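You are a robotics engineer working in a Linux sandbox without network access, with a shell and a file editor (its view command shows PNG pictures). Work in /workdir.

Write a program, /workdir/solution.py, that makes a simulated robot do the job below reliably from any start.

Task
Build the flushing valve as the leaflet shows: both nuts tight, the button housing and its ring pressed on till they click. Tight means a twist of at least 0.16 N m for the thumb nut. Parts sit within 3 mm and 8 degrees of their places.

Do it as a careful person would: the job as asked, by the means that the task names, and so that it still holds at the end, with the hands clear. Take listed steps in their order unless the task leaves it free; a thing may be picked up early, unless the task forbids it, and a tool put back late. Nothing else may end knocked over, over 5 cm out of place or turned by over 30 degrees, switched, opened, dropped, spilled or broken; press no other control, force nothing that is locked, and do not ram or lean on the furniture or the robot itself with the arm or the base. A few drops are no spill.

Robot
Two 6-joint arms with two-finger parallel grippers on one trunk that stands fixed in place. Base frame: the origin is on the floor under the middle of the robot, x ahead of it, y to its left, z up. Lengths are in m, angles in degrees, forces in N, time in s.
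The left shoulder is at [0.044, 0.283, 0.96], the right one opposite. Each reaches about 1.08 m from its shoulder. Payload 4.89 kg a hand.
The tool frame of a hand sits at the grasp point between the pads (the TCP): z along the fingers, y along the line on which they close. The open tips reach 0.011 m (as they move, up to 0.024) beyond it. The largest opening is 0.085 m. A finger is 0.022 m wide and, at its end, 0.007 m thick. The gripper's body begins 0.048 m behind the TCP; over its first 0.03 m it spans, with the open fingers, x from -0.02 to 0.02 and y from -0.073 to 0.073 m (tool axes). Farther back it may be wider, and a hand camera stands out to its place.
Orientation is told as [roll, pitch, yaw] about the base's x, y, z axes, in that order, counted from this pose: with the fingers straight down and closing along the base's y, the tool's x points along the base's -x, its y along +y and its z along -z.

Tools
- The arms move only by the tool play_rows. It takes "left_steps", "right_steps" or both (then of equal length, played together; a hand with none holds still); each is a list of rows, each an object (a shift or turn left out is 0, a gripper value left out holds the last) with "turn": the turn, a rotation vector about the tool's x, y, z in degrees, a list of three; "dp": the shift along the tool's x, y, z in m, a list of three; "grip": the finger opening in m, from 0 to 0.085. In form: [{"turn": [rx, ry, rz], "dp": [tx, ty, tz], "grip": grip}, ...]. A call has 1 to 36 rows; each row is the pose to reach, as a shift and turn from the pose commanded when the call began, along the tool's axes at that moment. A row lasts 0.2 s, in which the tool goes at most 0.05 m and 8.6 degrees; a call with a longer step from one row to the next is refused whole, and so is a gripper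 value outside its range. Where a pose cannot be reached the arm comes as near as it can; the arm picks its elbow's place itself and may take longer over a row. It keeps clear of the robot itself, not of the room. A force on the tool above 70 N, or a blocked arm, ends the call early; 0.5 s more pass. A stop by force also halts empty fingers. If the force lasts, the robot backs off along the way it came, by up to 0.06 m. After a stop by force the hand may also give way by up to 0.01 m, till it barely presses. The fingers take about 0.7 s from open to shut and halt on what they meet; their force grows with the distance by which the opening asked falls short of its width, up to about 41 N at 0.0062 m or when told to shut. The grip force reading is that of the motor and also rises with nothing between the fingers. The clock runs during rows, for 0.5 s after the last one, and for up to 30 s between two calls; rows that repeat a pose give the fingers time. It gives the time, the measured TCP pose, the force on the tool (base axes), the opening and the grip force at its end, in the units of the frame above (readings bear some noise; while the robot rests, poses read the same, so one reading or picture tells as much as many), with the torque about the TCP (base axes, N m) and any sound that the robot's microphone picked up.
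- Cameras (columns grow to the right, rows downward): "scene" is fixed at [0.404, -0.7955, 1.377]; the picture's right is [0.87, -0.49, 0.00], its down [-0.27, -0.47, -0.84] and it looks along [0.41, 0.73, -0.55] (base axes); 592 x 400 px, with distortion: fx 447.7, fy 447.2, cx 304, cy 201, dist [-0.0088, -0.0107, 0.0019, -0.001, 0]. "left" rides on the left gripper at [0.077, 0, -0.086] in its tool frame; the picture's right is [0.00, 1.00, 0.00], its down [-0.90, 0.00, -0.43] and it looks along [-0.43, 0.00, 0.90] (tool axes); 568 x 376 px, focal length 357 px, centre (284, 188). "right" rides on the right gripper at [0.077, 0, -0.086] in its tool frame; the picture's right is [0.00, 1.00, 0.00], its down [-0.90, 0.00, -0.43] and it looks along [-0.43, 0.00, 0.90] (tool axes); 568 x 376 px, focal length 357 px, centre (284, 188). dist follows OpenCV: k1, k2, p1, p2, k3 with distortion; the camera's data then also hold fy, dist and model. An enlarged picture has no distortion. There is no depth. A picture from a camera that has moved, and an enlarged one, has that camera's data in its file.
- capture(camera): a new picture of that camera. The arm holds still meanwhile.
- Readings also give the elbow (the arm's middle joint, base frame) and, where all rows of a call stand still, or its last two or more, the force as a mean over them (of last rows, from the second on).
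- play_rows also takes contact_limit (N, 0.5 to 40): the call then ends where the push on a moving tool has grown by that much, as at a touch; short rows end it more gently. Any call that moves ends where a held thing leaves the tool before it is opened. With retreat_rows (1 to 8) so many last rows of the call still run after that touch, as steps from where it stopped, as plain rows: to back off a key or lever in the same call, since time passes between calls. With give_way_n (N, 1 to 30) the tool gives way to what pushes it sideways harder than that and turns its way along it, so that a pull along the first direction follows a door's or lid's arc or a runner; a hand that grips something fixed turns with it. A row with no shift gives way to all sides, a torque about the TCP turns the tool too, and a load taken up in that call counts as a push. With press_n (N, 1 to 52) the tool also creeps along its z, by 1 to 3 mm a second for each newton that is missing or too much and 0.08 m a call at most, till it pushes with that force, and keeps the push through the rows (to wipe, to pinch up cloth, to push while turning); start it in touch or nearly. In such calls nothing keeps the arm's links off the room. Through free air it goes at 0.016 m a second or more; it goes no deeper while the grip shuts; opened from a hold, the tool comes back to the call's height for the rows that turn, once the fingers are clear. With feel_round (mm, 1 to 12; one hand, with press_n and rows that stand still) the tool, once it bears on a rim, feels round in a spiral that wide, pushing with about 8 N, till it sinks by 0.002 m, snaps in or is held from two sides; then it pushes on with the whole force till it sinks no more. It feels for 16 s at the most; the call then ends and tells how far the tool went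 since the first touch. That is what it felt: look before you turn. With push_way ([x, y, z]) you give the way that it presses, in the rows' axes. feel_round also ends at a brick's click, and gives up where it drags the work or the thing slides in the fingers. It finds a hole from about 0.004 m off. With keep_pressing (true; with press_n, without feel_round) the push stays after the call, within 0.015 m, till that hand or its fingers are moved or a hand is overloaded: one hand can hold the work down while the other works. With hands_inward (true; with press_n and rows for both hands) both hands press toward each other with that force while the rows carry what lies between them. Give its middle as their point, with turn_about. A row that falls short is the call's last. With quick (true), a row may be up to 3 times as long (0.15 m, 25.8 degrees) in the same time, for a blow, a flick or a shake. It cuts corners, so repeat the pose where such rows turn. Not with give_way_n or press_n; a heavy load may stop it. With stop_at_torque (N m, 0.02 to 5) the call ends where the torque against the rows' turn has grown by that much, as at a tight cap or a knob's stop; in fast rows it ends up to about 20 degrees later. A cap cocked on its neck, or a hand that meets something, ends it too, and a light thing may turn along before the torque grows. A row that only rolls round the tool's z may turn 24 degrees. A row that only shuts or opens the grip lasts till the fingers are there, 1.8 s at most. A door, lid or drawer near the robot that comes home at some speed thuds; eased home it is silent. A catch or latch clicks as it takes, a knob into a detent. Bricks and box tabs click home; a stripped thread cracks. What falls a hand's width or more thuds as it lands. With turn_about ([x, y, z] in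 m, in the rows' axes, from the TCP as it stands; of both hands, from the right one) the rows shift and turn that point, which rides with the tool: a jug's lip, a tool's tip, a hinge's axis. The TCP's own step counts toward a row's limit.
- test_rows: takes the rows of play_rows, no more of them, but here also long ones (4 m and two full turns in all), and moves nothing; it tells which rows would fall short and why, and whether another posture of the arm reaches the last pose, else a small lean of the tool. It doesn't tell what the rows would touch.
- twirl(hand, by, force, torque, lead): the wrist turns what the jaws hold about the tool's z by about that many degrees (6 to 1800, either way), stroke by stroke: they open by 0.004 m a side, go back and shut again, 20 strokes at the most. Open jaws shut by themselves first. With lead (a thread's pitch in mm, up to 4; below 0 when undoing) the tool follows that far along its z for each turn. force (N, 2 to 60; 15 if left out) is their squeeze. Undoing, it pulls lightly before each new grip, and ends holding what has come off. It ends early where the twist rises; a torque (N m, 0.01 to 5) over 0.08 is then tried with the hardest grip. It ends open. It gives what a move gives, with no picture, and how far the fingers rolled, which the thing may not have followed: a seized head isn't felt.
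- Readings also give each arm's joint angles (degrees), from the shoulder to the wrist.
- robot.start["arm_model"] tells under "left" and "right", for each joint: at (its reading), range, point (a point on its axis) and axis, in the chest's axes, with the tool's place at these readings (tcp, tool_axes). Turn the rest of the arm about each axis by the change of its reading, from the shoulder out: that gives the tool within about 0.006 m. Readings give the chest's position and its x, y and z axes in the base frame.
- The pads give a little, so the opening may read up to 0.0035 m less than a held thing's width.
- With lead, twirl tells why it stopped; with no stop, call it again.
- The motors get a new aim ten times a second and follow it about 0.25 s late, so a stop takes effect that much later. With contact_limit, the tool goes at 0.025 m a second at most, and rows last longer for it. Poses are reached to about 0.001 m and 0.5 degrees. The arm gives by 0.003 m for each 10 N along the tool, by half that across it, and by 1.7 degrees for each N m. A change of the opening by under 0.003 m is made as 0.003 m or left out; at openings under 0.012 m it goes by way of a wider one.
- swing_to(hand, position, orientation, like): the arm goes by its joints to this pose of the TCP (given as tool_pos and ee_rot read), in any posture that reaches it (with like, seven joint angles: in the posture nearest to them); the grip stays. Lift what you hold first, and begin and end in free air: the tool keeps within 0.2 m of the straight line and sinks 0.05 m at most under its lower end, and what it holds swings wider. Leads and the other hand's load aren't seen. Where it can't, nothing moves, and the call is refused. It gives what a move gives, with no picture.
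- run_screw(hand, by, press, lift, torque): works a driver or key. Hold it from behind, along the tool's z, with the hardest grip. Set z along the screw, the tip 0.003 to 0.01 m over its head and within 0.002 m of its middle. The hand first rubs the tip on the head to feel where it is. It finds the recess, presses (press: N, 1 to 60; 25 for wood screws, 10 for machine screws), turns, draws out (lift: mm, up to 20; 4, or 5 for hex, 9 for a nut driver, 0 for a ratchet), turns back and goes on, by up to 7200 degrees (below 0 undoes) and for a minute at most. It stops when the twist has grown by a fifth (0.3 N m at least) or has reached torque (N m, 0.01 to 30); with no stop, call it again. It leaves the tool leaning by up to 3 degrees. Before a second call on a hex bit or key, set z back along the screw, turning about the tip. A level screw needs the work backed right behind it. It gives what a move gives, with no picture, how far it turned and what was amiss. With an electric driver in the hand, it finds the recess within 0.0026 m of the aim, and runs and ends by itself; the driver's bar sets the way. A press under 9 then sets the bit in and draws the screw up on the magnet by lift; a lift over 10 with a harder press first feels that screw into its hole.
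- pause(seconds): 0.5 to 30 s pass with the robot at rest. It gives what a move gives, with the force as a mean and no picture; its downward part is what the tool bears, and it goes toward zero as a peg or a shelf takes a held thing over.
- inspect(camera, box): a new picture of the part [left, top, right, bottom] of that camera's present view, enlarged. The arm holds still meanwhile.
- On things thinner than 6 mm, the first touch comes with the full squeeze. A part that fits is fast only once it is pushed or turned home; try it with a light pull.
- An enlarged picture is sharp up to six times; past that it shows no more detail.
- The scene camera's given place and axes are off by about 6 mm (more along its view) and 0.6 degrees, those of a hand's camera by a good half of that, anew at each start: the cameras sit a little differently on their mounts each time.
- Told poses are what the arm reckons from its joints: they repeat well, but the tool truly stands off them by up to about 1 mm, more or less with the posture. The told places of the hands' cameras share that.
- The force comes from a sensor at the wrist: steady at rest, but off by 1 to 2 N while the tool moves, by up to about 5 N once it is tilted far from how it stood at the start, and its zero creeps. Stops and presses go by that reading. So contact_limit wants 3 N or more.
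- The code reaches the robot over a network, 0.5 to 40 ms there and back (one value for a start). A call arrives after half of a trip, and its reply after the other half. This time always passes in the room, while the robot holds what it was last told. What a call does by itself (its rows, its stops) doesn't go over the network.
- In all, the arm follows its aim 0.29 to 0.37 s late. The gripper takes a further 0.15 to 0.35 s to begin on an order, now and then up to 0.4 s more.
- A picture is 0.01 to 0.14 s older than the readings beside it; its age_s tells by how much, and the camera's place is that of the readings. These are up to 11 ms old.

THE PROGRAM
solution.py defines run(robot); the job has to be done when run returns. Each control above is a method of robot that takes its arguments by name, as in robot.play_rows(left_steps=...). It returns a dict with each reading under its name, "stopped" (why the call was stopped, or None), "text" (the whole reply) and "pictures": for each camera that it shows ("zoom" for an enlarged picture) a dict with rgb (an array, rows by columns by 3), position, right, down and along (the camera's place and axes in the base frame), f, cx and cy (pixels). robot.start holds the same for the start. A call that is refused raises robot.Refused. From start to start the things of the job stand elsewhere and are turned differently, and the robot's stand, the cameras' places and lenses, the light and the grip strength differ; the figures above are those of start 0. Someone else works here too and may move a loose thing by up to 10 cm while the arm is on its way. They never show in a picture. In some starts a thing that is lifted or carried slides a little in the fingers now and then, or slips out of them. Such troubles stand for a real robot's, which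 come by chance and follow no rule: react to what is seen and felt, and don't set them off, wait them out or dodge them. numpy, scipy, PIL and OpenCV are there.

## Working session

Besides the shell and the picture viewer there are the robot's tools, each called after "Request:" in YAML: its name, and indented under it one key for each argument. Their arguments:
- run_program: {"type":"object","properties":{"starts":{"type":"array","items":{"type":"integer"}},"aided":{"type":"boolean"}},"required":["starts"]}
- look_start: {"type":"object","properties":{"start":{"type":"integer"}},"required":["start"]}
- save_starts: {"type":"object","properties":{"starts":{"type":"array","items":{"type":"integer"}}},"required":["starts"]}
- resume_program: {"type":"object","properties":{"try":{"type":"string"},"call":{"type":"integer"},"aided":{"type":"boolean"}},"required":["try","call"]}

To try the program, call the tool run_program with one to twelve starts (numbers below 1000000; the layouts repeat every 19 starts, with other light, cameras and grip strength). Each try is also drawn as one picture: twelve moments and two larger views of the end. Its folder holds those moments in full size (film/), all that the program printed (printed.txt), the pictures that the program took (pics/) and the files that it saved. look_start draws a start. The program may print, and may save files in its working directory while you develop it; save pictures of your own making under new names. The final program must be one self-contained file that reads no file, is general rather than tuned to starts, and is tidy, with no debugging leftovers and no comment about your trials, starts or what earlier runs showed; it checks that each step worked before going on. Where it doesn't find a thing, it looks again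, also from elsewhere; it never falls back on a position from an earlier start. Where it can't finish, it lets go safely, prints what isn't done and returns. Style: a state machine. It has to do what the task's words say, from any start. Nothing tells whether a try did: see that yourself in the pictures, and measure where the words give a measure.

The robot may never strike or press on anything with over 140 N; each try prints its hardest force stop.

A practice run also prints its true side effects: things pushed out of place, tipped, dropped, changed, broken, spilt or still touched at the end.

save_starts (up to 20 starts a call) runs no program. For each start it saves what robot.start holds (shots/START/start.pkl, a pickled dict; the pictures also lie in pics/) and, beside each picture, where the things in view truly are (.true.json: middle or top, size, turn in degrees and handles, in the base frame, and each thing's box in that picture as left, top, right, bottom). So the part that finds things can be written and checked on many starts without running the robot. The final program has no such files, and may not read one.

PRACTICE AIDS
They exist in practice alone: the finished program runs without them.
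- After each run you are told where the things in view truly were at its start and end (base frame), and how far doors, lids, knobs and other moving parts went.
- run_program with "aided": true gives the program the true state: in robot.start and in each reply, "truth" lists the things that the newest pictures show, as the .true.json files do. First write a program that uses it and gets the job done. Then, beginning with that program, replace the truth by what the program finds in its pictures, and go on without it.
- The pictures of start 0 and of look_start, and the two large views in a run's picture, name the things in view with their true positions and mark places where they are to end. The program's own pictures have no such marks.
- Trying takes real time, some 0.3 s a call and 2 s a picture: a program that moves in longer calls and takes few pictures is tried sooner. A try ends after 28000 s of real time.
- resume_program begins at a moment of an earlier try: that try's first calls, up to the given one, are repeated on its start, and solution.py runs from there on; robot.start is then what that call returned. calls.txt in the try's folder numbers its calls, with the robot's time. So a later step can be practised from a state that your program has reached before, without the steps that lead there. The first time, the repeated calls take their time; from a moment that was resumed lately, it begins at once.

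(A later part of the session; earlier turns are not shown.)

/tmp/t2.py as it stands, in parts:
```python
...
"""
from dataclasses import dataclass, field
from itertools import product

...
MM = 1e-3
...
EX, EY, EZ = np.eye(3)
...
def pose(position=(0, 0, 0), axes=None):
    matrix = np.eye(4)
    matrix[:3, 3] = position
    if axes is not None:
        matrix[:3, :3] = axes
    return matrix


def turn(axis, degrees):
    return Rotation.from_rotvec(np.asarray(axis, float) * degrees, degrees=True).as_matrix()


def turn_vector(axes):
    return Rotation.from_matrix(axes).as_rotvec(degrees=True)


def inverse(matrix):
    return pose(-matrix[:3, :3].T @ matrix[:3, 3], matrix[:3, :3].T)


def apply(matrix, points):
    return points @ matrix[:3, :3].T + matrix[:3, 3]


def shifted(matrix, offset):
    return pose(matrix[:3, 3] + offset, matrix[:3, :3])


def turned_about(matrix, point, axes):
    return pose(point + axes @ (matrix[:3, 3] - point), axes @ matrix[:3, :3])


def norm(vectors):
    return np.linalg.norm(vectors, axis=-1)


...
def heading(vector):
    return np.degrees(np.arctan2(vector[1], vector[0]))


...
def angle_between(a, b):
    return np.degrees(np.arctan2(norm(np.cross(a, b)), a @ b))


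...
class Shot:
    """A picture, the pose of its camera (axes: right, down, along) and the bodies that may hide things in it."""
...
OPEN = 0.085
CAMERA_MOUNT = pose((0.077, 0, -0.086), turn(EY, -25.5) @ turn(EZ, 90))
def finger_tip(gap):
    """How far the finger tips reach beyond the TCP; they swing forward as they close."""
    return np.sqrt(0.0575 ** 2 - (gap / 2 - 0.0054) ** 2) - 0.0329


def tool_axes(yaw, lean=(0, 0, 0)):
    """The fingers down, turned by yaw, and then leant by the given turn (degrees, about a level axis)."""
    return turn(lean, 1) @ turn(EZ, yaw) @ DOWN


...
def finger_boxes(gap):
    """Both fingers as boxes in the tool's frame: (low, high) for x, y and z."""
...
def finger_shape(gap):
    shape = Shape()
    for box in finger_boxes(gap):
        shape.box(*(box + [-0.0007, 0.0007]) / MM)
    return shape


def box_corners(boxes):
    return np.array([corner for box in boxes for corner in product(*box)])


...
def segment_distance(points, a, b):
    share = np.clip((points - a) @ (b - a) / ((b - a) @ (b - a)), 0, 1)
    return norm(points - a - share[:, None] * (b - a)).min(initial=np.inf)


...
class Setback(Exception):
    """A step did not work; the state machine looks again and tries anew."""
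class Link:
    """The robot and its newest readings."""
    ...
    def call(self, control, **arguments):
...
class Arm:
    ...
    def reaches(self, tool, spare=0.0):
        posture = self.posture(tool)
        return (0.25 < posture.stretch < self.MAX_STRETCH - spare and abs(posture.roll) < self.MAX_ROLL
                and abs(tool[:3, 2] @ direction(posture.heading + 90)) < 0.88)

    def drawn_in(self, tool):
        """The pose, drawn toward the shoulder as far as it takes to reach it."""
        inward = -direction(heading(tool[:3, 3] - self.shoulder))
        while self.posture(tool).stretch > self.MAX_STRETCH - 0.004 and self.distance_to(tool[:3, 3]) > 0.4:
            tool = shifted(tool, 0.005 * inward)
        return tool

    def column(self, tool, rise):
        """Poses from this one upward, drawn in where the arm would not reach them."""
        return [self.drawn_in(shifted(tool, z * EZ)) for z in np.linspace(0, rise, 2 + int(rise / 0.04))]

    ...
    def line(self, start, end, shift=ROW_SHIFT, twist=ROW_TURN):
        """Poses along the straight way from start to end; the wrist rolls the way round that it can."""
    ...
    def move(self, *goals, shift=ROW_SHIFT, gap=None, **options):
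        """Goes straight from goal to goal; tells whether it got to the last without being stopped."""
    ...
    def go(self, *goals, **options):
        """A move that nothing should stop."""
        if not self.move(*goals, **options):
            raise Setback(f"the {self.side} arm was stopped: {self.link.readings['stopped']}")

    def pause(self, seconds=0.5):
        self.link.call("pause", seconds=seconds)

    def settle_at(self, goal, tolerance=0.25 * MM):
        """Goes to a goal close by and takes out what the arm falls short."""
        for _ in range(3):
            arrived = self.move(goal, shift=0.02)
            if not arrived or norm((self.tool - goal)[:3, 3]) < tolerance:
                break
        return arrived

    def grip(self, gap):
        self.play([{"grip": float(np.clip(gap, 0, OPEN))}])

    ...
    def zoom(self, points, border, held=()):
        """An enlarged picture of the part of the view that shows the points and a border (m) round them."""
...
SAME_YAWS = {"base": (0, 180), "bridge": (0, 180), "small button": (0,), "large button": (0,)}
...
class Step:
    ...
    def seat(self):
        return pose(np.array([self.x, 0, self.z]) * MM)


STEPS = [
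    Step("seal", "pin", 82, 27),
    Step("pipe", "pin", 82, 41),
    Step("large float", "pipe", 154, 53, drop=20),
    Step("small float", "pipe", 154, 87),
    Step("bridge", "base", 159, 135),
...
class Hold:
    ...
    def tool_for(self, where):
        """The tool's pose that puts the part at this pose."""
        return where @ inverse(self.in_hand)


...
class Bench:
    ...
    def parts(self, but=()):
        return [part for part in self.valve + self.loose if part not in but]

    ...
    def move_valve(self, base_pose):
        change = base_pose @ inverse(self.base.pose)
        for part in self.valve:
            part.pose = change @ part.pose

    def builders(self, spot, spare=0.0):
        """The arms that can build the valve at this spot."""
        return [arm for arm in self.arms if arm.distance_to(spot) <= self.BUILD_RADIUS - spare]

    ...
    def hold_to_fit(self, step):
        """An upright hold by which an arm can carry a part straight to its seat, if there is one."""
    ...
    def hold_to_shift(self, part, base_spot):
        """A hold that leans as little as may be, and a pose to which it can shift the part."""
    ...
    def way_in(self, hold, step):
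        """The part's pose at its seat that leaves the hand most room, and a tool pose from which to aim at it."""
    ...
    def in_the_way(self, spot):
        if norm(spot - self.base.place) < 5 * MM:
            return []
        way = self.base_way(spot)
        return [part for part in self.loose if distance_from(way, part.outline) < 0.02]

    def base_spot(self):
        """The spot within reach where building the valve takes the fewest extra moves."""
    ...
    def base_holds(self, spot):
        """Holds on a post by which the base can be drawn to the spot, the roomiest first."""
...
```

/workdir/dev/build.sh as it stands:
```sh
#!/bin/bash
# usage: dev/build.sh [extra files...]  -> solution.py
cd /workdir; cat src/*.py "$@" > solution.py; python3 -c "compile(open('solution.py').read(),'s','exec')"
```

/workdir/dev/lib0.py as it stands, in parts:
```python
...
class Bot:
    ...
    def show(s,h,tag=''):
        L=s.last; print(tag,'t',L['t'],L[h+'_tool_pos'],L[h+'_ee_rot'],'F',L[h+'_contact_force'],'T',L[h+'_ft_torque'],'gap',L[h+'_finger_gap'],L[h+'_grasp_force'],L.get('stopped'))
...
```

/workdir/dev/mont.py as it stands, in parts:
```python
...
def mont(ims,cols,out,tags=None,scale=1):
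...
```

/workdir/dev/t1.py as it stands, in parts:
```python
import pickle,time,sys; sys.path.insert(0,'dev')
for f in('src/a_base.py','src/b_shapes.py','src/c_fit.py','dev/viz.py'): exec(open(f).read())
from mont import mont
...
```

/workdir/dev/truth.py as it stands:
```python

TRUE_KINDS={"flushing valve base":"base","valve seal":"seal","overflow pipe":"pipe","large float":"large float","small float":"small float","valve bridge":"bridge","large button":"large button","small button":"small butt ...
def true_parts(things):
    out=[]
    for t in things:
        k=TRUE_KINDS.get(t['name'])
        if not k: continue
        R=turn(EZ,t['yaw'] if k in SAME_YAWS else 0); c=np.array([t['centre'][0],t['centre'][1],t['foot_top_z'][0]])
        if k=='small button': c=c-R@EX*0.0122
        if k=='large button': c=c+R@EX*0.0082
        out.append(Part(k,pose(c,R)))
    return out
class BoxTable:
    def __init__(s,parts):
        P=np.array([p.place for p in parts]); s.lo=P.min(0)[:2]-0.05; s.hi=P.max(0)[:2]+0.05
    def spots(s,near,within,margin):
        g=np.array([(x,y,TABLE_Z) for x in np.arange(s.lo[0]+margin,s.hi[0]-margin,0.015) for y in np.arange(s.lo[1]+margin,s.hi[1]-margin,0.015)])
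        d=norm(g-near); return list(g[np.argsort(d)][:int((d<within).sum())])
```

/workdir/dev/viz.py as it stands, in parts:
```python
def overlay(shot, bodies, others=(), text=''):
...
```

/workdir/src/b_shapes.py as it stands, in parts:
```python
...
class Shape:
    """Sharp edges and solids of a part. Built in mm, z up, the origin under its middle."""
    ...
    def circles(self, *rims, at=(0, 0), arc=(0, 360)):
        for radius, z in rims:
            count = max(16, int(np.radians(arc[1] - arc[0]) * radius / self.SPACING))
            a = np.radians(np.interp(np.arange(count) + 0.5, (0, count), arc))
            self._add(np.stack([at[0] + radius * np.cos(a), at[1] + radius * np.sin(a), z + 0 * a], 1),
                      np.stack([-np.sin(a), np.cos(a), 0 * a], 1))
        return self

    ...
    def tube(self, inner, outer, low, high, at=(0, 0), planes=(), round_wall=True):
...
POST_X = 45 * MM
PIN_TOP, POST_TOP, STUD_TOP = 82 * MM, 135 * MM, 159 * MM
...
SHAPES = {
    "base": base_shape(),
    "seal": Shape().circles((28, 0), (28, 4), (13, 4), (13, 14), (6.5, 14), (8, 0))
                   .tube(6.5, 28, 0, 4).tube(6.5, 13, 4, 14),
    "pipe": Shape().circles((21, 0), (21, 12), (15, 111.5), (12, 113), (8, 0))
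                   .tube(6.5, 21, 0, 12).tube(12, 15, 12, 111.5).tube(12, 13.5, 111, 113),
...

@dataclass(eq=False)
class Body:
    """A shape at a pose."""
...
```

```bash
cd /workdir && python3 - <<'EOF'
s=open('src/a_base.py').read()
s=s.replace("from dataclasses import dataclass, field\n","from collections import Counter\nfrom dataclasses import dataclass\nfrom enum import Enum, auto\n")
s=s.replace('''def norm(vectors):''','''def level(matrix, height=None):
    """The upright pose with the same place and yaw, or that place at another height."""
    x, y, z = matrix[:3, 3]
    return pose((x, y, z if height is None else height), turn(EZ, heading(matrix[:3, 0])))


def norm(vectors):''')
open('src/a_base.py','w').write(s)
s=open('src/b_shapes.py').read()
s=s.replace('''@dataclass(eq=False)
class Body:''','''def rod_shape(radius, tip_radius, top, length):
    top /= MM
    shape = Shape().circles((radius, top - 2), (tip_radius, top))
    return shape.tube(0, radius, top - length, top - 2).tube(0, tip_radius, top - 2.5, top)


RODS = {"pin": rod_shape(6, 4, PIN_TOP, 25), "stud": rod_shape(4, 3, STUD_TOP, 13)}


@dataclass(eq=False)
class Body:''')
open('src/b_shapes.py','w').write(s)
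s=open('src/c_fit.py').read()
s+='''

def solve_mount(views, mount, target):
    """The camera's pose on the tool that best explains the views of one target, the target's pose,
    and the largest miss of a view (m). A view is the tool's pose and the target's pose in the camera's frame."""
    points = np.array(list(product((-0.05, 0.05), (-0.05, 0.05), (0.0, 0.02))) + [(-POST_X, 0, 0.15), (POST_X, 0, 0.15)])

    def changed(start, change):
        return start @ pose(change[:3] * MM, turn(change[3:], 1))

    def misses(change):
        seen = [apply(in_camera, points) for _, in_camera in views]
        expected = [apply(inverse(tool @ changed(mount, change[:6])) @ changed(target, change[6:]), points) for tool, _ in views]
        return np.array([a[:, :2] - b[:, :2] * a[:, 2:] / b[:, 2:] for a, b in zip(seen, expected)])

    usual = np.array([3, 3, 3, 0.5, 0.5, 0.5, 20, 20, 5, 0.1, 0.1, 5])
    change = least_squares(lambda x: np.append(misses(x) / (0.5 * MM), x / usual), np.zeros(12), loss="soft_l1").x
    return changed(mount, change[:6]), changed(target, change[6:]), np.sqrt((misses(change) ** 2).mean((1, 2))).max()
'''
open('src/c_fit.py','w').write(s)
EOF
cat > src/h_job.py <<'EOF'

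# ---------------------------------------------------------------- the state machine

class State(Enum):
    SURVEY = auto()
    PLAN = auto()
    DRAW_BASE = auto()
    CALIBRATE = auto()
    PICK = auto()
    SET_DOWN = auto()
    AIM = auto()
    INSERT = auto()
    TIGHTEN = auto()
    PRESS = auto()
    LET_GO = auto()
    CHECK = auto()
    RECOVER = auto()
    FINISH = auto()


class Job:
    SETBACKS_PER_STEP = 3
    GOOD_SUPPORT = 0.5

    def __init__(self, robot):
        self.link = Link(robot)
        self.arms = [Arm(self.link, side) for side in ("left", "right")]
        self.bench = Bench(self.arms)
        self.setbacks = Counter()
        self.base_spot = None
        self.hold, self.holding = None, False
        self.set_down_at = None
        self.seat, self.lookout = None, None

    @property
    def step(self):
        return STEPS[len(self.bench.fitted)]

    def run(self):
        state = State.SURVEY
        while state:
            try:
                state = getattr(self, state.name.lower())()
            except Setback as setback:
                print(f"{state.name.lower()}: {setback}")
                self.setbacks[len(self.bench.fitted)] += 1
                worn_out = self.setbacks[len(self.bench.fitted)] > self.SETBACKS_PER_STEP
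                state = None if state is State.FINISH else State.FINISH if worn_out else State.RECOVER

    # ---- moving and looking

    def carried(self, arm):
        """What the arm has in its fingers, as a list."""
        if not (self.holding and self.hold.arm is arm):
            return []
        self.hold.part.pose = arm.tool @ self.hold.in_hand
        return [self.hold.part]

    def travel(self, arm, goal, gap=None):
        """Rises over all that stands near the way, crosses, and comes down to the goal."""
        for other in self.arms:
            if other is not arm and goal is not arm.rest and norm((other.tool - other.rest)[:3, 3]) > 0.02:
                self.travel(other, other.rest)
        start, carried = arm.tool, self.carried(arm)
        points = np.vstack([box_corners(finger_boxes(arm.gap if gap is None else min(gap, arm.gap)))]
                           + [apply(self.hold.in_hand, part.shape.outline) for part in carried])
        hang = max(-(points @ tool[2, :3]).min() for tool in (start, goal))
        flat = np.array([1, 1, 0])
        tops = [part.top for part in self.bench.parts(but=carried)
                if segment_distance(part.outline * flat, start[:3, 3] * flat, goal[:3, 3] * flat + 1e-6) < 0.2]
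        height = max(tops + [arm.table_z + 0.04]) + 0.016 + hang
        up, down = (arm.column(tool, max(0, height - tool[2, 3])) for tool in (start, goal))
        across = [arm.drawn_in(tool) for tool in arm.line(up[-1], down[-1], 0.12, 22)]
        arm.go(*up[1:], *across, *down[-2::-1], shift=0.03 if carried else arm.ROW_SHIFT, gap=gap)

    def locate(self, arm, part, window, turns=(0,)):
        """Fits a standing part in an enlarged picture, within the window (m) round where it is thought to be."""
        shot = arm.zoom(part.outline, window, self.carried(arm))
        guesses = [turned_about(part.pose, part.place, turn(EZ, angle)) for angle in turns]
        tilt = 0.2 if arm.calibrated else 0.6
        fit = match([shot], part.shape, guesses, window, (5, 5, 3, tilt, tilt, 5 if part.kind in SAME_YAWS else 0.1),
                    self.bench.parts(but=[part, *self.carried(arm)]))
        if fit.support < self.GOOD_SUPPORT:
            raise Setback(f"the {part.kind} is not where it was")
        return fit.pose

    def locate_valve(self, arm, window):
        self.bench.move_valve(level(self.locate(arm, self.bench.base, window, (0, 2, -2))))

    def measure_in_hand(self):
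        """Finds how the part sits in the fingers; it may have slid or swung between the pads."""
        arm, part = self.hold.arm, self.carried(self.hold.arm)[0]
        tool, spread = arm.tool, (2, 0.7, 2, 0.7, 5, 3 if part.kind in SAME_YAWS else 0.1)
        shot = arm.zoom(part.outline, 0.008)
        pinch = apply(tool, EZ * (finger_tip(arm.gap) - 0.005))
        for slides, swings in (((0,), (0,)), ((0, 0.004, 0.008), (0, 8, -8, 16, -16, 25, -25))):
            guesses = [shifted(turned_about(part.pose, pinch, turn(tool[:3, 1], angle)), -slide * EZ)
                       for slide in slides for angle in swings]
            fit = match([shot], part.shape, guesses, 0.008, spread, frame=tool[:3, :3], tries=len(guesses) // 3 + 1)
            if fit.support > 0.7:
                break
        if fit.support < self.GOOD_SUPPORT:
            raise Setback(f"the {part.kind} is not seen in the fingers")
        self.hold.in_hand = inverse(tool) @ fit.pose

    def check_grip(self):
        if not -5.5 * MM < self.hold.arm.gap - self.hold.grip.width * MM < 1.5 * MM:
            self.holding = False
            raise Setback(f"the {self.hold.part.kind} is not in the fingers")

    def open_and_rise(self, gap, height):
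        """Lets go and rises till the finger tips are over this height."""
        arm = self.hold.arm
        self.carried(arm)
        arm.grip(gap)
        self.holding = False
        lowest = apply(arm.tool, box_corners(finger_boxes(gap)))[:, 2].min()
        arm.go(*arm.column(arm.tool, max(0.005, height - lowest))[1:], shift=0.02)

    # ---- the states

    def survey(self):
        raise NotImplementedError

    def plan(self):
        """Chooses what to do next: clear the way for the base, draw it near, shift a part, or fit one."""
        bench = self.bench
        if len(bench.fitted) == len(STEPS):
            return State.FINISH
        if self.base_spot is None:
            self.base_spot = bench.base_spot() if not (bench.fitted and bench.builders(bench.base.place)) else bench.base.place
        if norm((self.base_spot - bench.base.place)[:2]) < 0.015 and bench.builders(bench.base.place):
            self.base_spot = bench.base.place
            self.hold, self.set_down_at = bench.hold_to_fit(self.step), None
            if self.hold:
                return State.PICK if self.hold.arm.calibrated else State.CALIBRATE
            to_shift = [part for part in bench.loose if part.kind == self.step.kind]
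        else:
            to_shift = bench.in_the_way(self.base_spot)
            if not to_shift:
                return State.DRAW_BASE
        self.hold, self.set_down_at = bench.hold_to_shift(to_shift[0], self.base_spot)
        return State.PICK

    def draw_base(self):
        """Takes the base by a post and slides it to its spot."""
        bench = self.bench
        holds = bench.base_holds(self.base_spot)
        if not holds:
            raise Setback("no hand gets at a post of the base")
        self.hold = hold = holds[0]
        arm = hold.arm

        def backed_off(tool):
            return shifted(tool, -0.09 * tool[:3, 2])

        self.travel(arm, shifted(backed_off(hold.tool_for(bench.base.pose)), 0.03 * EZ), gap=OPEN)
        arm.pause()
        self.locate_valve(arm, 0.02)
        bench.move_valve(level(bench.base.pose, arm.table_z))
        grasp = hold.tool_for(bench.base.pose)
        arm.go(backed_off(grasp), gap=hold.grip.opening)
        arm.go(grasp, contact_limit=4)
        arm.grip(0)
        self.check_grip()
        way = (self.base_spot - bench.base.place) * [1, 1, 0]
        slid = arm.move(shifted(arm.tool, way), contact_limit=25)
        bench.move_valve(level(arm.tool @ hold.in_hand, arm.table_z))
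        arm.grip(hold.grip.opening)
        arm.go(backed_off(arm.tool), shift=0.02)
        arm.go(shifted(arm.tool, 0.03 * EZ), gap=OPEN)
        arm.pause()
        if not slid:
            raise Setback("the base did not slide freely")
        bench.move_valve(level(self.locate(arm, bench.base, 0.02, np.arange(-12, 13, 3)), arm.table_z))
        return State.PLAN

    def calibrate(self):
        """Finds how the hand's camera sits on its mount, from views of the base from all round."""
        arm, base, views = self.hold.arm, self.bench.base, []
        middle, ahead = apply(base.pose, 0.07 * EZ), heading(base.place - arm.shoulder)
        for roll, distance, lean in ((0, 0.25, 0), (0, 0.30, -15), (-70, 0.33, 0), (-140, 0.25, 0), (-70, 0.27, 25),
                                     (0, 0.33, 0), (70, 0.27, 25), (140, 0.32, 0), (70, 0.25, 0)):
            axes = tool_axes(ahead + roll) @ turn(EY, lean) @ arm.mount[:3, :3]
            tool = pose(middle - distance * axes[:, 2], axes) @ inverse(arm.mount)
            tool = arm.drawn_in(shifted(tool, max(0, self.bench.valve_top + 0.035 - tool[2, 3]) * EZ))
            if arm.reaches(tool):
                self.travel(arm, tool, gap=OPEN)
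                arm.pause()
                found = self.locate(arm, base, 0.015, (0, 2, -2))
                views.append((arm.tool, inverse(arm.tool @ arm.mount) @ found))
                self.bench.move_valve(level(found))
        mount, found, miss = solve_mount(views, arm.mount, level(base.pose, arm.table_z))
        if miss > 0.7 * MM:
            raise Setback("the views of the base don't agree")
        arm.mount, arm.table_z, arm.calibrated = mount, found[2, 3], True
        self.bench.move_valve(level(found))
        return State.PLAN

    def pick(self):
        """Looks at the part from close by, comes down round it, looks again and takes it."""
        hold = self.hold
        arm, part = hold.arm, hold.part
        turns = (0, 8, -8) if part.kind in SAME_YAWS else (0,)
        over = part.top - part.place[2] - hold.grip.tips * MM
        self.travel(arm, arm.drawn_in(shifted(hold.tool_for(part.pose), (over + 0.035) * EZ)), gap=hold.grip.opening)
        arm.pause()
        part.pose = level(self.locate(arm, part, 0.02, turns), arm.table_z)
        arm.go(shifted(hold.tool_for(part.pose), (over + 0.006) * EZ))
        arm.go(hold.tool_for(part.pose), contact_limit=5)
        part.pose = level(self.locate(arm, part, 0.005), arm.table_z)
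        arm.settle_at(hold.tool_for(part.pose))
        hold.in_hand = inverse(arm.tool) @ part.pose
        arm.grip(0)
        self.holding = True
        self.check_grip()
        arm.go(arm.drawn_in(shifted(arm.tool, 0.02 * EZ)), shift=0.01)
        self.check_grip()
        return State.AIM if self.set_down_at is None else State.SET_DOWN

    def set_down(self):
        """Puts the held part on a free place of the table."""
        hold = self.hold
        arm, place = hold.arm, level(self.set_down_at, hold.arm.table_z)
        self.travel(arm, arm.drawn_in(shifted(hold.tool_for(place), 0.04 * EZ)))
        arm.pause()
        self.check_grip()
        self.measure_in_hand()
        arm.move(shifted(hold.tool_for(place), 0.015 * EZ), shifted(hold.tool_for(place), -0.005 * EZ), shift=0.003, contact_limit=4)
        if self.carried(arm)[0].place[2] > arm.table_z + 0.006:
            raise Setback(f"the {hold.part.kind} met something over the table")
        self.open_and_rise(hold.grip.opening, hold.part.top + 0.03)
        arm.pause()
        hold.part.pose = level(self.locate(arm, hold.part, 0.01), arm.table_z)
        return State.PLAN

    def guide(self):
        """The body at which the part of this step is aimed."""
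        if self.step.guide in RODS:
            return Body(RODS[self.step.guide], self.bench.base.pose @ pose(self.step.x * MM * EX))
        return next(part for part in self.bench.valve if part.kind == self.step.guide)

    def aim(self):
        """Measures the part in the fingers and its seat from one and the same pose beside the seat."""
        hold, bench, step = self.hold, self.bench, self.step
        arm = hold.arm
        for _ in range(3):
            way = bench.way_in(hold, step)
            if way is None:
                raise Setback(f"the {step.kind} can't be fitted as it is held")
            seat_on_base, self.lookout = inverse(bench.base.pose) @ way[0], way[1]
            self.travel(arm, self.lookout)
            arm.pause()
            self.check_grip()
            self.measure_in_hand()
            self.locate_valve(arm, 0.012)
            if angle_between(self.carried(arm)[0].pose[:3, 2], EZ) < 2:
                break
        self.seat = bench.base.pose @ seat_on_base
        guide = self.guide()
        if guide is not bench.base:
            rim = apply(guide.pose, guide.shape.outline)
            shot = arm.zoom(rim[rim[:, 2] > rim[:, 2].max() - 0.02], 0.006, self.carried(arm))
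            fit = match([shot], guide.shape, [guide.pose], 0.002, (1, 1, 1, 0.05, 0.05, 0.1),
                        [part for part in bench.fitted if part is not guide])
            if fit.support < self.GOOD_SUPPORT:
                raise Setback(f"the {step.guide} is not seen clearly")
            self.seat = pose(np.append(fit.pose[:2, 3], self.seat[2, 3]), self.seat[:3, :3])
        return State.INSERT

    def over_seat(self):
        """How far the held part is over its seat."""
        return self.carried(self.hold.arm)[0].place[2] - self.seat[2, 3]

    def insert(self):
        """Brings the part over its seat and lowers it till it gets there or bears on something."""
        arm, step = self.hold.arm, self.step
        seated = self.hold.tool_for(self.seat)
        entry = shifted(seated, (step.entry - step.z + 3) * MM * EZ)
        arm.go(shifted(seated, (arm.tool[2, 3] - seated[2, 3]) * EZ), shift=0.015)
        arm.go(entry, contact_limit=5)
        arm.settle_at(entry)
        arm.move(shifted(seated, (step.drop or -1) * MM * EZ), shift=0.003, contact_limit=5)
        self.check_grip()
        if step.kind == "nut":
            return State.TIGHTEN
        if step.kind in ("housing", "ring"):
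            return State.PRESS
        if self.over_seat() > (step.drop + 2) * MM:
            raise Setback(f"the {step.kind} caught on its way in")
        return State.LET_GO

    def tighten(self):
        raise NotImplementedError

    def press(self):
        raise NotImplementedError

    def let_go(self):
        self.open_and_rise((self.hold.grip.width + 8) * MM, max(self.bench.valve_top, self.hold.part.top) + 0.025)
        return State.CHECK

    def check(self):
        """Looks whether the part sits in its place."""
        bench, arm, part = self.bench, self.hold.arm, self.hold.part
        part.pose = self.seat
        arm.go(shifted(arm.tool, 0.005 * EZ), gap=OPEN)
        arm.pause()
        part.pose = level(self.locate(arm, part, 0.003))
        if norm(part.place - self.seat[:3, 3]) > 2.5 * MM:
            raise Setback(f"the {part.kind} is not in its place")
        bench.loose.remove(part)
        bench.fitted.append(part)
        return State.PLAN

    def recover(self):
        if self.holding:
            raise NotImplementedError
        self.base_spot = None
        return State.SURVEY

    def finish(self):
        for arm in self.arms:
            self.travel(arm, arm.rest)
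        return None


def run(robot):
    Job(robot).run()
EOF
cat > dev/hooks.py <<'EOF'

import pickle as _pk, time as _time
_LOG=[]; _SHOTS=[]; _JOB=[None]
def say(*a):
    t=_JOB[0].link.readings.get('t',0) if _JOB[0] else 0
    _LOG.append(f'[{t:6.1f} #{_N[0]}] '+' '.join(str(x) for x in a)); open('log.txt','a').write(_LOG[-1]+'\n')
_N=[0]
_call=Link.call
def _logged_call(self,control,**kw):
    _N[0]+=1
    r=_call(self,control,**kw)
    if control not in('capture','inspect'):
        side=kw.get('hand') or ('left' if 'left_steps' in kw else 'right' if 'right_steps' in kw else None)
        extra={k:v for k,v in kw.items() if 'steps' not in k and k not in('seconds',)}
        snd=[f'{k}={v}' for k,v in r.items() if 'sound' in k or 'heard' in k]
        if r.get('stopped') or snd or control=='twirl' or 'press_n' in kw:
            say('   ',control,extra,'stopped=',r.get('stopped'),snd,'F',r.get(f'{side}_contact_force'),'T',r.get(f'{side}_ft_torque'),'z',r.get(f'{side}_tool_pos'),'gap',r.get(f'{side}_finger_gap'))
    return r
Link.call=_logged_call
_match=match
def _name(shape): return next((k for k,v in {**SHAPES,**RODS}.items() if v is shape),'?')
def match(shots,shape,guesses,window,spread,others=(),**kw):
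    f=_match(shots,shape,guesses,window,spread,others,**kw)
    d=(f.pose[:3,3]-guesses[0][:3,3])/MM; r=turn_vector(f.pose[:3,:3]@guesses[0][:3,:3].T)
    n=len(_SHOTS); s=shots[0]
    say(f'    fit{n} {_name(shape)} sup {f.support:.2f} n {f.count} d {np.round(d,1)} r {np.round(r,1)} at {np.round(f.pose[:3,3]/MM,1)}')
    _SHOTS.append(dict(rgb=s.rgb,f=s.f,cx=s.centre[0]+.5,cy=s.centre[1]+.5,camera=s.camera,kind=_name(shape),pose=f.pose,guess=guesses[0],support=f.support,
        others=[(_name(o.shape),o.pose) for o in list(others)+s.blockers[1:]],tool=s.blockers[0].pose if s.blockers else None,gap=getattr(s,'gap',None),tag=f'{_name(shape)} {f.support:.2f}',
        window=window,spread=spread,guesses=guesses,kw=kw))
    return f
_mk=Arm._shot
def _mk2(self,picture,held):
    s=_mk(self,picture,held); s.gap=self.gap; return s
Arm._shot=_mk2
_solve=solve_mount
def solve_mount(views,mount,target):
    m,f,miss=_solve(views,mount,target); d=inverse(CAMERA_MOUNT)@m
    say('    mount',len(views),np.round(d[:3,3]/MM,2),np.round(turn_vector(d[:3,:3]),2),'base',np.round(f[:3,3]/MM,1),np.round(f[:3,2],4),'miss',round(miss/MM,2))
    return m,f,miss
def _wrap(name):
    def w(self):
        h=self.hold
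        say(name.upper(),(f'{h.part.kind} {h.arm.side}' if h and name not in('plan','survey') else ''))
        try: return getattr(super(Dev,self),name)()
        except Setback as e: say('  SETBACK',e); raise
    return w
class Dev(Job): pass
for _s in State: setattr(Dev,_s.name.lower(),_wrap(_s.name.lower()))
def run(robot):
    _JOB[0]=job=Dev(robot)
    try: job.run()
    finally: _pk.dump(_SHOTS,open('shots.pkl','wb'))
EOF
cat > dev/aided.py <<'EOF'

def _true_survey(self):
    b=self.bench
    things=list(self.link.robot.start.get('truth',[]))
    if b.base is not None:
        for a in self.arms: self.travel(a,a.rest,gap=OPEN)
        things=self.link.call('capture',camera='scene')['truth']
    P=true_parts(things); rng=np.random.default_rng(0)
    for p in P: p.pose=shifted(p.pose,np.append(rng.normal(0,0.002,2),0))
    base=[p for p in P if p.kind=='base'][0]
    if b.base is None: b.base=base; b.table=BoxTable(P)
    else: b.move_valve(base.pose)
    b.loose=[p for p in P if p.kind!='base' and p.place[2]<0.75]
    say('   ',len(b.loose),'loose')
    return State.PLAN
Job.survey=_true_survey
EOF
cat > dev/show.py <<'EOF'
import pickle,sys
sys.path.insert(0,'/workdir/dev')
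from mont import mont
ALL={**SHAPES,**RODS}
def load(run): return pickle.load(open(f'/workdir/runs/{run}/shots.pkl','rb'))
def shot_of(e): return Shot(e,e['camera'],[Body(finger_shape(e['gap']),e['tool'])] if e.get('gap') is not None else [])
def others_of(e): return [Body(ALL[k],p) for k,p in e['others'] if k in ALL]
if __name__=='__main__':
    S=load(sys.argv[1]); idx=[i for i in eval(sys.argv[2]) if i<len(S)]; cols=int(sys.argv[3]) if len(sys.argv)>3 else 3; sc=float(sys.argv[4]) if len(sys.argv)>4 else 1
    raw=len(sys.argv)>5
    ims=[S[i]['rgb'] if raw else overlay(shot_of(S[i]),[Body(ALL[S[i]['kind']],S[i]['pose'])],others_of(S[i])) for i in idx]
    mont(ims,cols,'/tmp/m.png',[f"{i} {S[i]['tag']}" for i in idx],sc)
EOF
cat > dev/show.sh <<'EOF'
#!/bin/bash
# dev/show.sh RUN 'range(..)' cols scale [raw] -> /tmp/m.png
cd /workdir; cat src/*.py dev/viz.py dev/show.py > /tmp/show.py; python3 /tmp/show.py "$@"
EOF
chmod +x dev/show.sh; dev/build.sh dev/truth.py dev/hooks.py dev/aided.py
```

```text
(no output)
```

Request:
run_program:
  starts: [4]
  aided: true

```text
start 4: the program crashed; ended at 159 s after 92 calls; force stops 0; side effects: flush seal is still touched; picture: runs/009_start4/film.png
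truly, at the start (base frame, m): flushing valve base middle [0.944, -0.124, 0.819], turned 152.0 degrees; valve seal middle [0.884, 0.117, 0.747], turned 175.0 degrees; overflow pipe middle [0.735, -0.193, 0.796], turned -109.0 degrees; large float middle [0.728, 0.181, 0.757], turned -172.0 degrees; small float middle [0.767, 0.049, 0.75], turned -45.0 degrees; valve bridge middle [0.912, -0.444, 0.745], turned 169.0 degrees; large button middle [0.905, -0.325, 0.752], turned -119.0 degrees; small button middle [0.96, -0.345, 0.752], turned -11.0 degrees; thumb nut middle [0.671, -0.09, 0.748], turned 152.0 degrees; thumb nut middle [0.742, -0.127, 0.748], turned -104.0 degrees; button housing middle [0.672, -0.372, 0.758], turned 119.0 degrees; button ring middle [0.819, -0.53, 0.747], turned 6.0 degrees
truly, at the end (base frame, m): flushing valve base middle [0.776, -0.028, 0.819], turned 155.0 degrees; valve seal middle [0.814, -0.016, 0.921], turned -143.0 degrees; overflow pipe middle [0.735, -0.193, 0.796], turned -109.0 degrees; large float middle [0.728, 0.181, 0.757], turned -172.0 degrees; small float middle [0.788, 0.118, 0.75], turned -45.0 degrees; valve bridge middle [0.912, -0.444, 0.745], turned 169.0 degrees; large button middle [0.905, -0.325, 0.752], turned -119.0 degrees; thumb nut middle [0.671, -0.09, 0.748], turned 152.0 degrees; thumb nut middle [0.742, -0.127, 0.748], turned -104.0 degrees; button housing middle [0.672, -0.372, 0.758], turned 119.0 degrees; button ring middle [0.819, -0.53, 0.747], turned 6.0 degrees; flushing valve leaflet middle [1.192, -0.133, 0.873], turned -93.0 degrees
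pick: the seal is not in the fingers
aim: the seal can't be fitted as it is held
Traceback (most recent call last):
  File "solution.py", line 1374, in run
    try: job.run()
         ~~~~~~~^^
  File "solution.py", line 1019, in run
    state = getattr(self, state.name.lower())()
  File "solution.py", line 1367, in w
    try: return getattr(super(Dev,self),name)()
                ~~~~~~~~~~~~~~~~~~~~~~~~~~~~~^^
  File "solution.py", line 1294, in recover
    raise NotImplementedError
NotImplementedError
```

```bash
cd /workdir && cat runs/009_start4/log.txt | cut -c1-220
```

```text
[   0.0 #0] SURVEY 
[   0.0 #0]     11 loose
[   0.0 #0] PLAN 
[   0.0 #0] PICK small float left
[   7.2 #4]     fit0 small float sup 0.87 n 424 d [6.3 2.8 2. ] r [ 0.  -0.3  0. ] at [771.9  49.2 742. ]
[   9.8 #7]     fit1 small float sup 0.96 n 434 d [-0.8 -0.1  2.2] r [-0.1 -0.1  0. ] at [771.1  49.1 742.2]
[  16.1 #12] SET_DOWN small float left
[  21.6 #15]     fit2 small float sup 0.96 n 410 d [0.7 0.9 2. ] r [-0.2 -0.4 -0. ] at [793.  119.7 782.7]
[  25.7 #16]     play_rows {'contact_limit': 4} stopped= stopped in row 17 (left hand): the force on the tool changed by as much as was asked; the commanded pose now lies on the row's line, as far along as the tool got [
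[  29.5 #20]     fit3 small float sup 0.88 n 418 d [ 0.  -0.   0.2] r [ 0.  0. -0.] at [792.8 118.4 742. ]
[  29.5 #20] PLAN 
[  29.5 #20] DRAW_BASE small float left
[  41.3 #24]     fit4 base sup 0.81 n 1307 d [-3.   2.6 -0.1] r [-0.  -0.1 -0.1] at [ 941.2 -121.7  739.9]
[  65.2 #33]     fit5 base sup 0.81 n 1300 d [ 3.4 -1.9 -0.5] r [-0.1 -0.1 14.7] at [773.5 -26.2 739.5]
[  65.2 #33] PLAN 
[  65.2 #33] CALIBRATE seal left
[  75.8 #37]     fit6 base sup 0.81 n 1417 d [ 8.1 -3.7  4.4] r [-0.4 -0.6  0.2] at [781.6 -29.8 744.4]
[  78.9 #40]     fit7 base sup 0.79 n 1353 d [-0.6  0.4  1.7] r [-0.3 -0.4 -0.1] at [781.  -29.4 746. ]
[  83.9 #43]     fit8 base sup 0.82 n 1444 d [-4.5 -5.  -3.1] r [-0.9  0.   0.3] at [776.5 -34.4 743. ]
[  88.9 #46]     fit9 base sup 0.83 n 1503 d [-5.   4.4  0.7] r [-0.4  0.7 -0. ] at [771.5 -30.  743.7]
[  94.5 #49]     fit10 base sup 0.90 n 976 d [ 5.5 -3.5 -1.9] r [-0.5 -0.2 -0.2] at [776.9 -33.5 741.7]
[ 100.1 #52]     fit11 base sup 0.82 n 1447 d [5.5 3.6 2.5] r [-0.3 -0.7  0.1] at [782.4 -29.9 744.2]
[ 105.6 #55]     fit12 base sup 0.91 n 970 d [-2.   6.2 -1.8] r [ 0.3 -0.3 -0.1] at [780.4 -23.7 742.4]
[ 111.1 #58]     fit13 base sup 0.88 n 1533 d [-6.2  0.8  0.2] r [0.5 0.2 0.1] at [774.2 -22.9 742.5]
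[ 116.0 #61]     fit14 base sup 0.86 n 1434 d [ 6.1 -1.2  0.7] r [ 0.4 -0.5 -0.1] at [780.3 -24.1 743.3]
[ 116.0 #61]     mount 9 [-0.38 -2.28 -0.58] [ 0.54 -0.13  0.11] base [776.8 -28.1 742.2] [-6.0e-04  1.3e-03  1.0e+00] miss 0.35
[ 116.0 #61] PLAN 
[ 116.0 #61] PICK seal left
[ 122.1 #64]     fit15 seal sup 0.97 n 292 d [-0.2 -0.1  0.5] r [ 0.  0. -0.] at [885.1 117.1 740.5]
[ 124.4 #67]     fit16 seal sup 0.99 n 255 d [ 0.3 -0.1 -1.4] r [0.  0.1 0. ] at [885.4 117.  740.8]
[ 130.0 #72]   SETBACK the seal is not in the fingers
[ 130.0 #72] RECOVER seal left
[ 130.0 #72] SURVEY 
[ 137.3 #76]     11 loose
[ 137.3 #76] PLAN 
[ 137.3 #76] PICK seal left
[ 145.7 #80]     fit17 seal sup 0.96 n 291 d [0.3 0.5 0.4] r [ 0.  0. -0.] at [884.6 118.7 740.4]
[ 148.0 #83]     fit18 seal sup 0.98 n 254 d [ 0.1 -0.2 -1.5] r [0.  0.1 0. ] at [884.7 118.5 740.7]
[ 153.6 #88] AIM seal left
[ 158.4 #91]     fit19 seal sup 0.50 n 219 d [ 0.2 -4.5  0.1] r [ 0.4 -1.2 -0. ] at [814.8 -19.7 916.3]
[ 158.4 #91]     fit20 seal sup 0.55 n 217 d [ 1.2  4.3 -7.5] r [ 3.4 -9.6 -0.1] at [815.8 -10.8 908.8]
[ 158.4 #92]     fit21 base sup 0.83 n 888 d [0.3 0.4 3.1] r [-0.1 -0.1 -0.1] at [776.5 -27.8 743.1]
[ 158.4 #92]   SETBACK the seal can't be fitted as it is held
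[ 158.4 #92] RECOVER seal left
```

View /workdir/runs/009_start4/film.png

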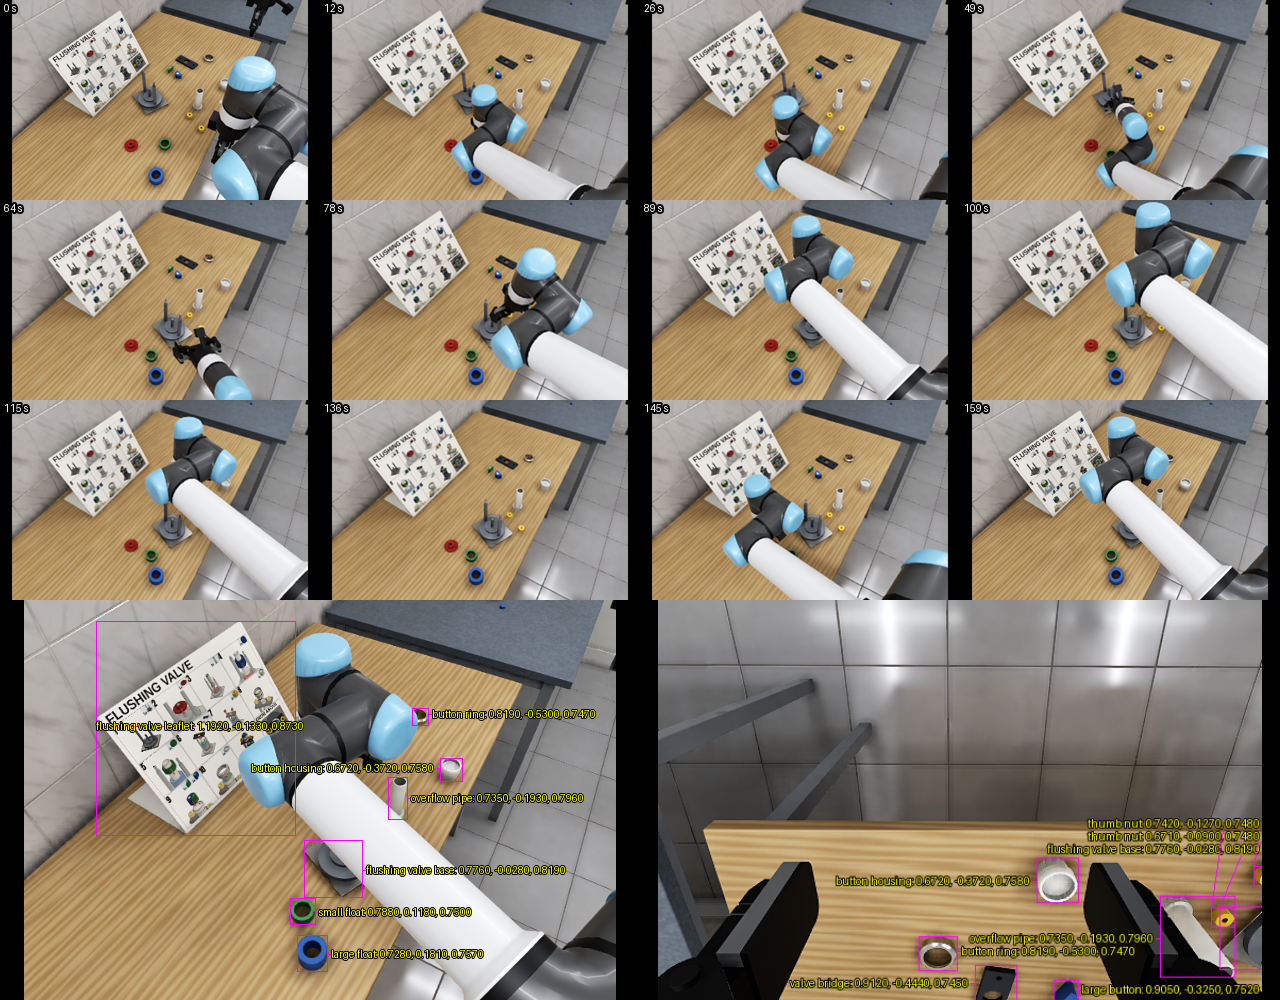

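```bash
cd /workdir && dev/show.sh 009_start4 '[4,10,16,19,20,21]' 3 1 && sed -n '66,76p;84,92p' runs/009_start4/calls.txt | cut -c1-200; ls runs/009_start4 runs/009_start4/film; python3 -c "
import pickle
for k in range(19):
    s=pickle.load(open(f'shots/{k}/start.pkl','rb')); print(k,s['left_tool_pos'],s['left_ee_rot'],s['right_tool_pos'],s['right_ee_rot'])"
```

```text
66 124.4 s play_rows
67 124.4 s inspect
68 125.4 s play_rows
69 126.3 s play_rows
70 127.2 s play_rows
71 128.7 s play_rows
72 130.0 s play_rows
73 134.7 s play_rows
74 136.0 s play_rows
75 137.3 s play_rows
76 137.3 s capture
84 149.0 s play_rows
85 149.9 s play_rows
86 150.8 s play_rows
87 152.3 s play_rows
88 153.6 s play_rows
89 157.4 s play_rows
90 158.4 s pause
91 158.5 s inspect
92 158.7 s inspect
runs/009_start4:
calls.txt
film
film.png
log.txt
pics
printed.txt
shots.pkl
solution.py

runs/009_start4/film:
00_0s.png
01_12s.png
02_26s.png
03_49s.png
04_64s.png
05_78s.png
06_89s.png
07_100s.png
08_115s.png
09_136s.png
10_145s.png
11_159s.png
0 [0.5588, 0.2281, 1.0689] [0.0, -0.1, 0.0] [0.5712, -0.2831, 1.0352] [0.0, 0.0, 0.0]
1 [0.6135, 0.2637, 1.0498] [0.0, 0.0, 0.0] [0.5414, -0.3404, 1.0488] [0.0, 0.0, 0.1]
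2 [0.5287, 0.1876, 1.0309] [0.0, -0.1, -0.1] [0.6431, -0.2532, 1.0749] [0.0, 0.0, 0.0]
3 [0.5499, 0.1074, 1.0996] [0.0, -0.1, 0.0] [0.5162, -0.3131, 1.0595] [0.0, 0.0, 0.0]
4 [0.5511, 0.1059, 1.005] [-0.1, 0.0, 0.0] [0.6204, -0.3826, 1.0803] [-0.1, 0.0, 0.0]
5 [0.5574, 0.0587, 1.0347] [0.0, 0.1, 0.0] [0.5723, -0.3591, 1.0802] [0.0, 0.0, 0.0]
6 [0.5089, 0.2349, 1.0324] [0.0, 0.0, 0.0] [0.6982, -0.3405, 1.0049] [0.0, 0.0, 0.0]
7 [0.576, 0.214, 1.0511] [0.0, -0.1, 0.0] [0.5059, -0.242, 1.0886] [0.0, 0.0, -0.1]
8 [0.6665, 0.2419, 1.0619] [0.0, 0.0, 0.0] [0.6824, -0.3593, 1.046] [-0.1, 0.0, 0.0]
9 [0.5432, 0.1382, 0.9934] [0.0, 0.0, 0.0] [0.5906, -0.3987, 1.0423] [0.0, 0.0, 0.0]
10 [0.548, 0.1192, 1.0628] [0.0, 0.0, -0.1] [0.655, -0.3383, 1.0968] [0.0, 0.1, 0.0]
11 [0.4857, 0.2799, 1.0868] [0.0, 0.0, 0.0] [0.6337, -0.2265, 1.0666] [0.0, 0.0, 0.0]
12 [0.5984, 0.2014, 1.0978] [0.0, 0.0, -0.1] [0.58, -0.2655, 1.0977] [0.0, 0.1, -0.1]
13 [0.6463, 0.2889, 0.9991] [0.0, 0.0, 0.0] [0.5964, -0.2761, 1.0199] [-0.1, 0.0, -0.1]
14 [0.6147, 0.164, 1.0684] [0.0, 0.0, 0.0] [0.6969, -0.3273, 1.0281] [0.0, 0.0, -0.1]
15 [0.6733, 0.2958, 1.0502] [0.0, 0.0, 0.0] [0.5798, -0.219, 1.0334] [0.0, 0.0, 0.0]
16 [0.5484, 0.1167, 1.0432] [0.0, 0.0, 0.0] [0.4902, -0.2723, 1.058] [0.1, 0.0, -0.1]
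17 [0.6214, 0.1576, 1.0724] [0.0, 0.0, 0.0] [0.5456, -0.2886, 1.053] [0.0, 0.0, 0.0]
18 [0.5487, 0.1147, 1.0301] [0.0, 0.0, 0.0] [0.5253, -0.3711, 1.0072] [0.0, 0.0, 0.1]
```

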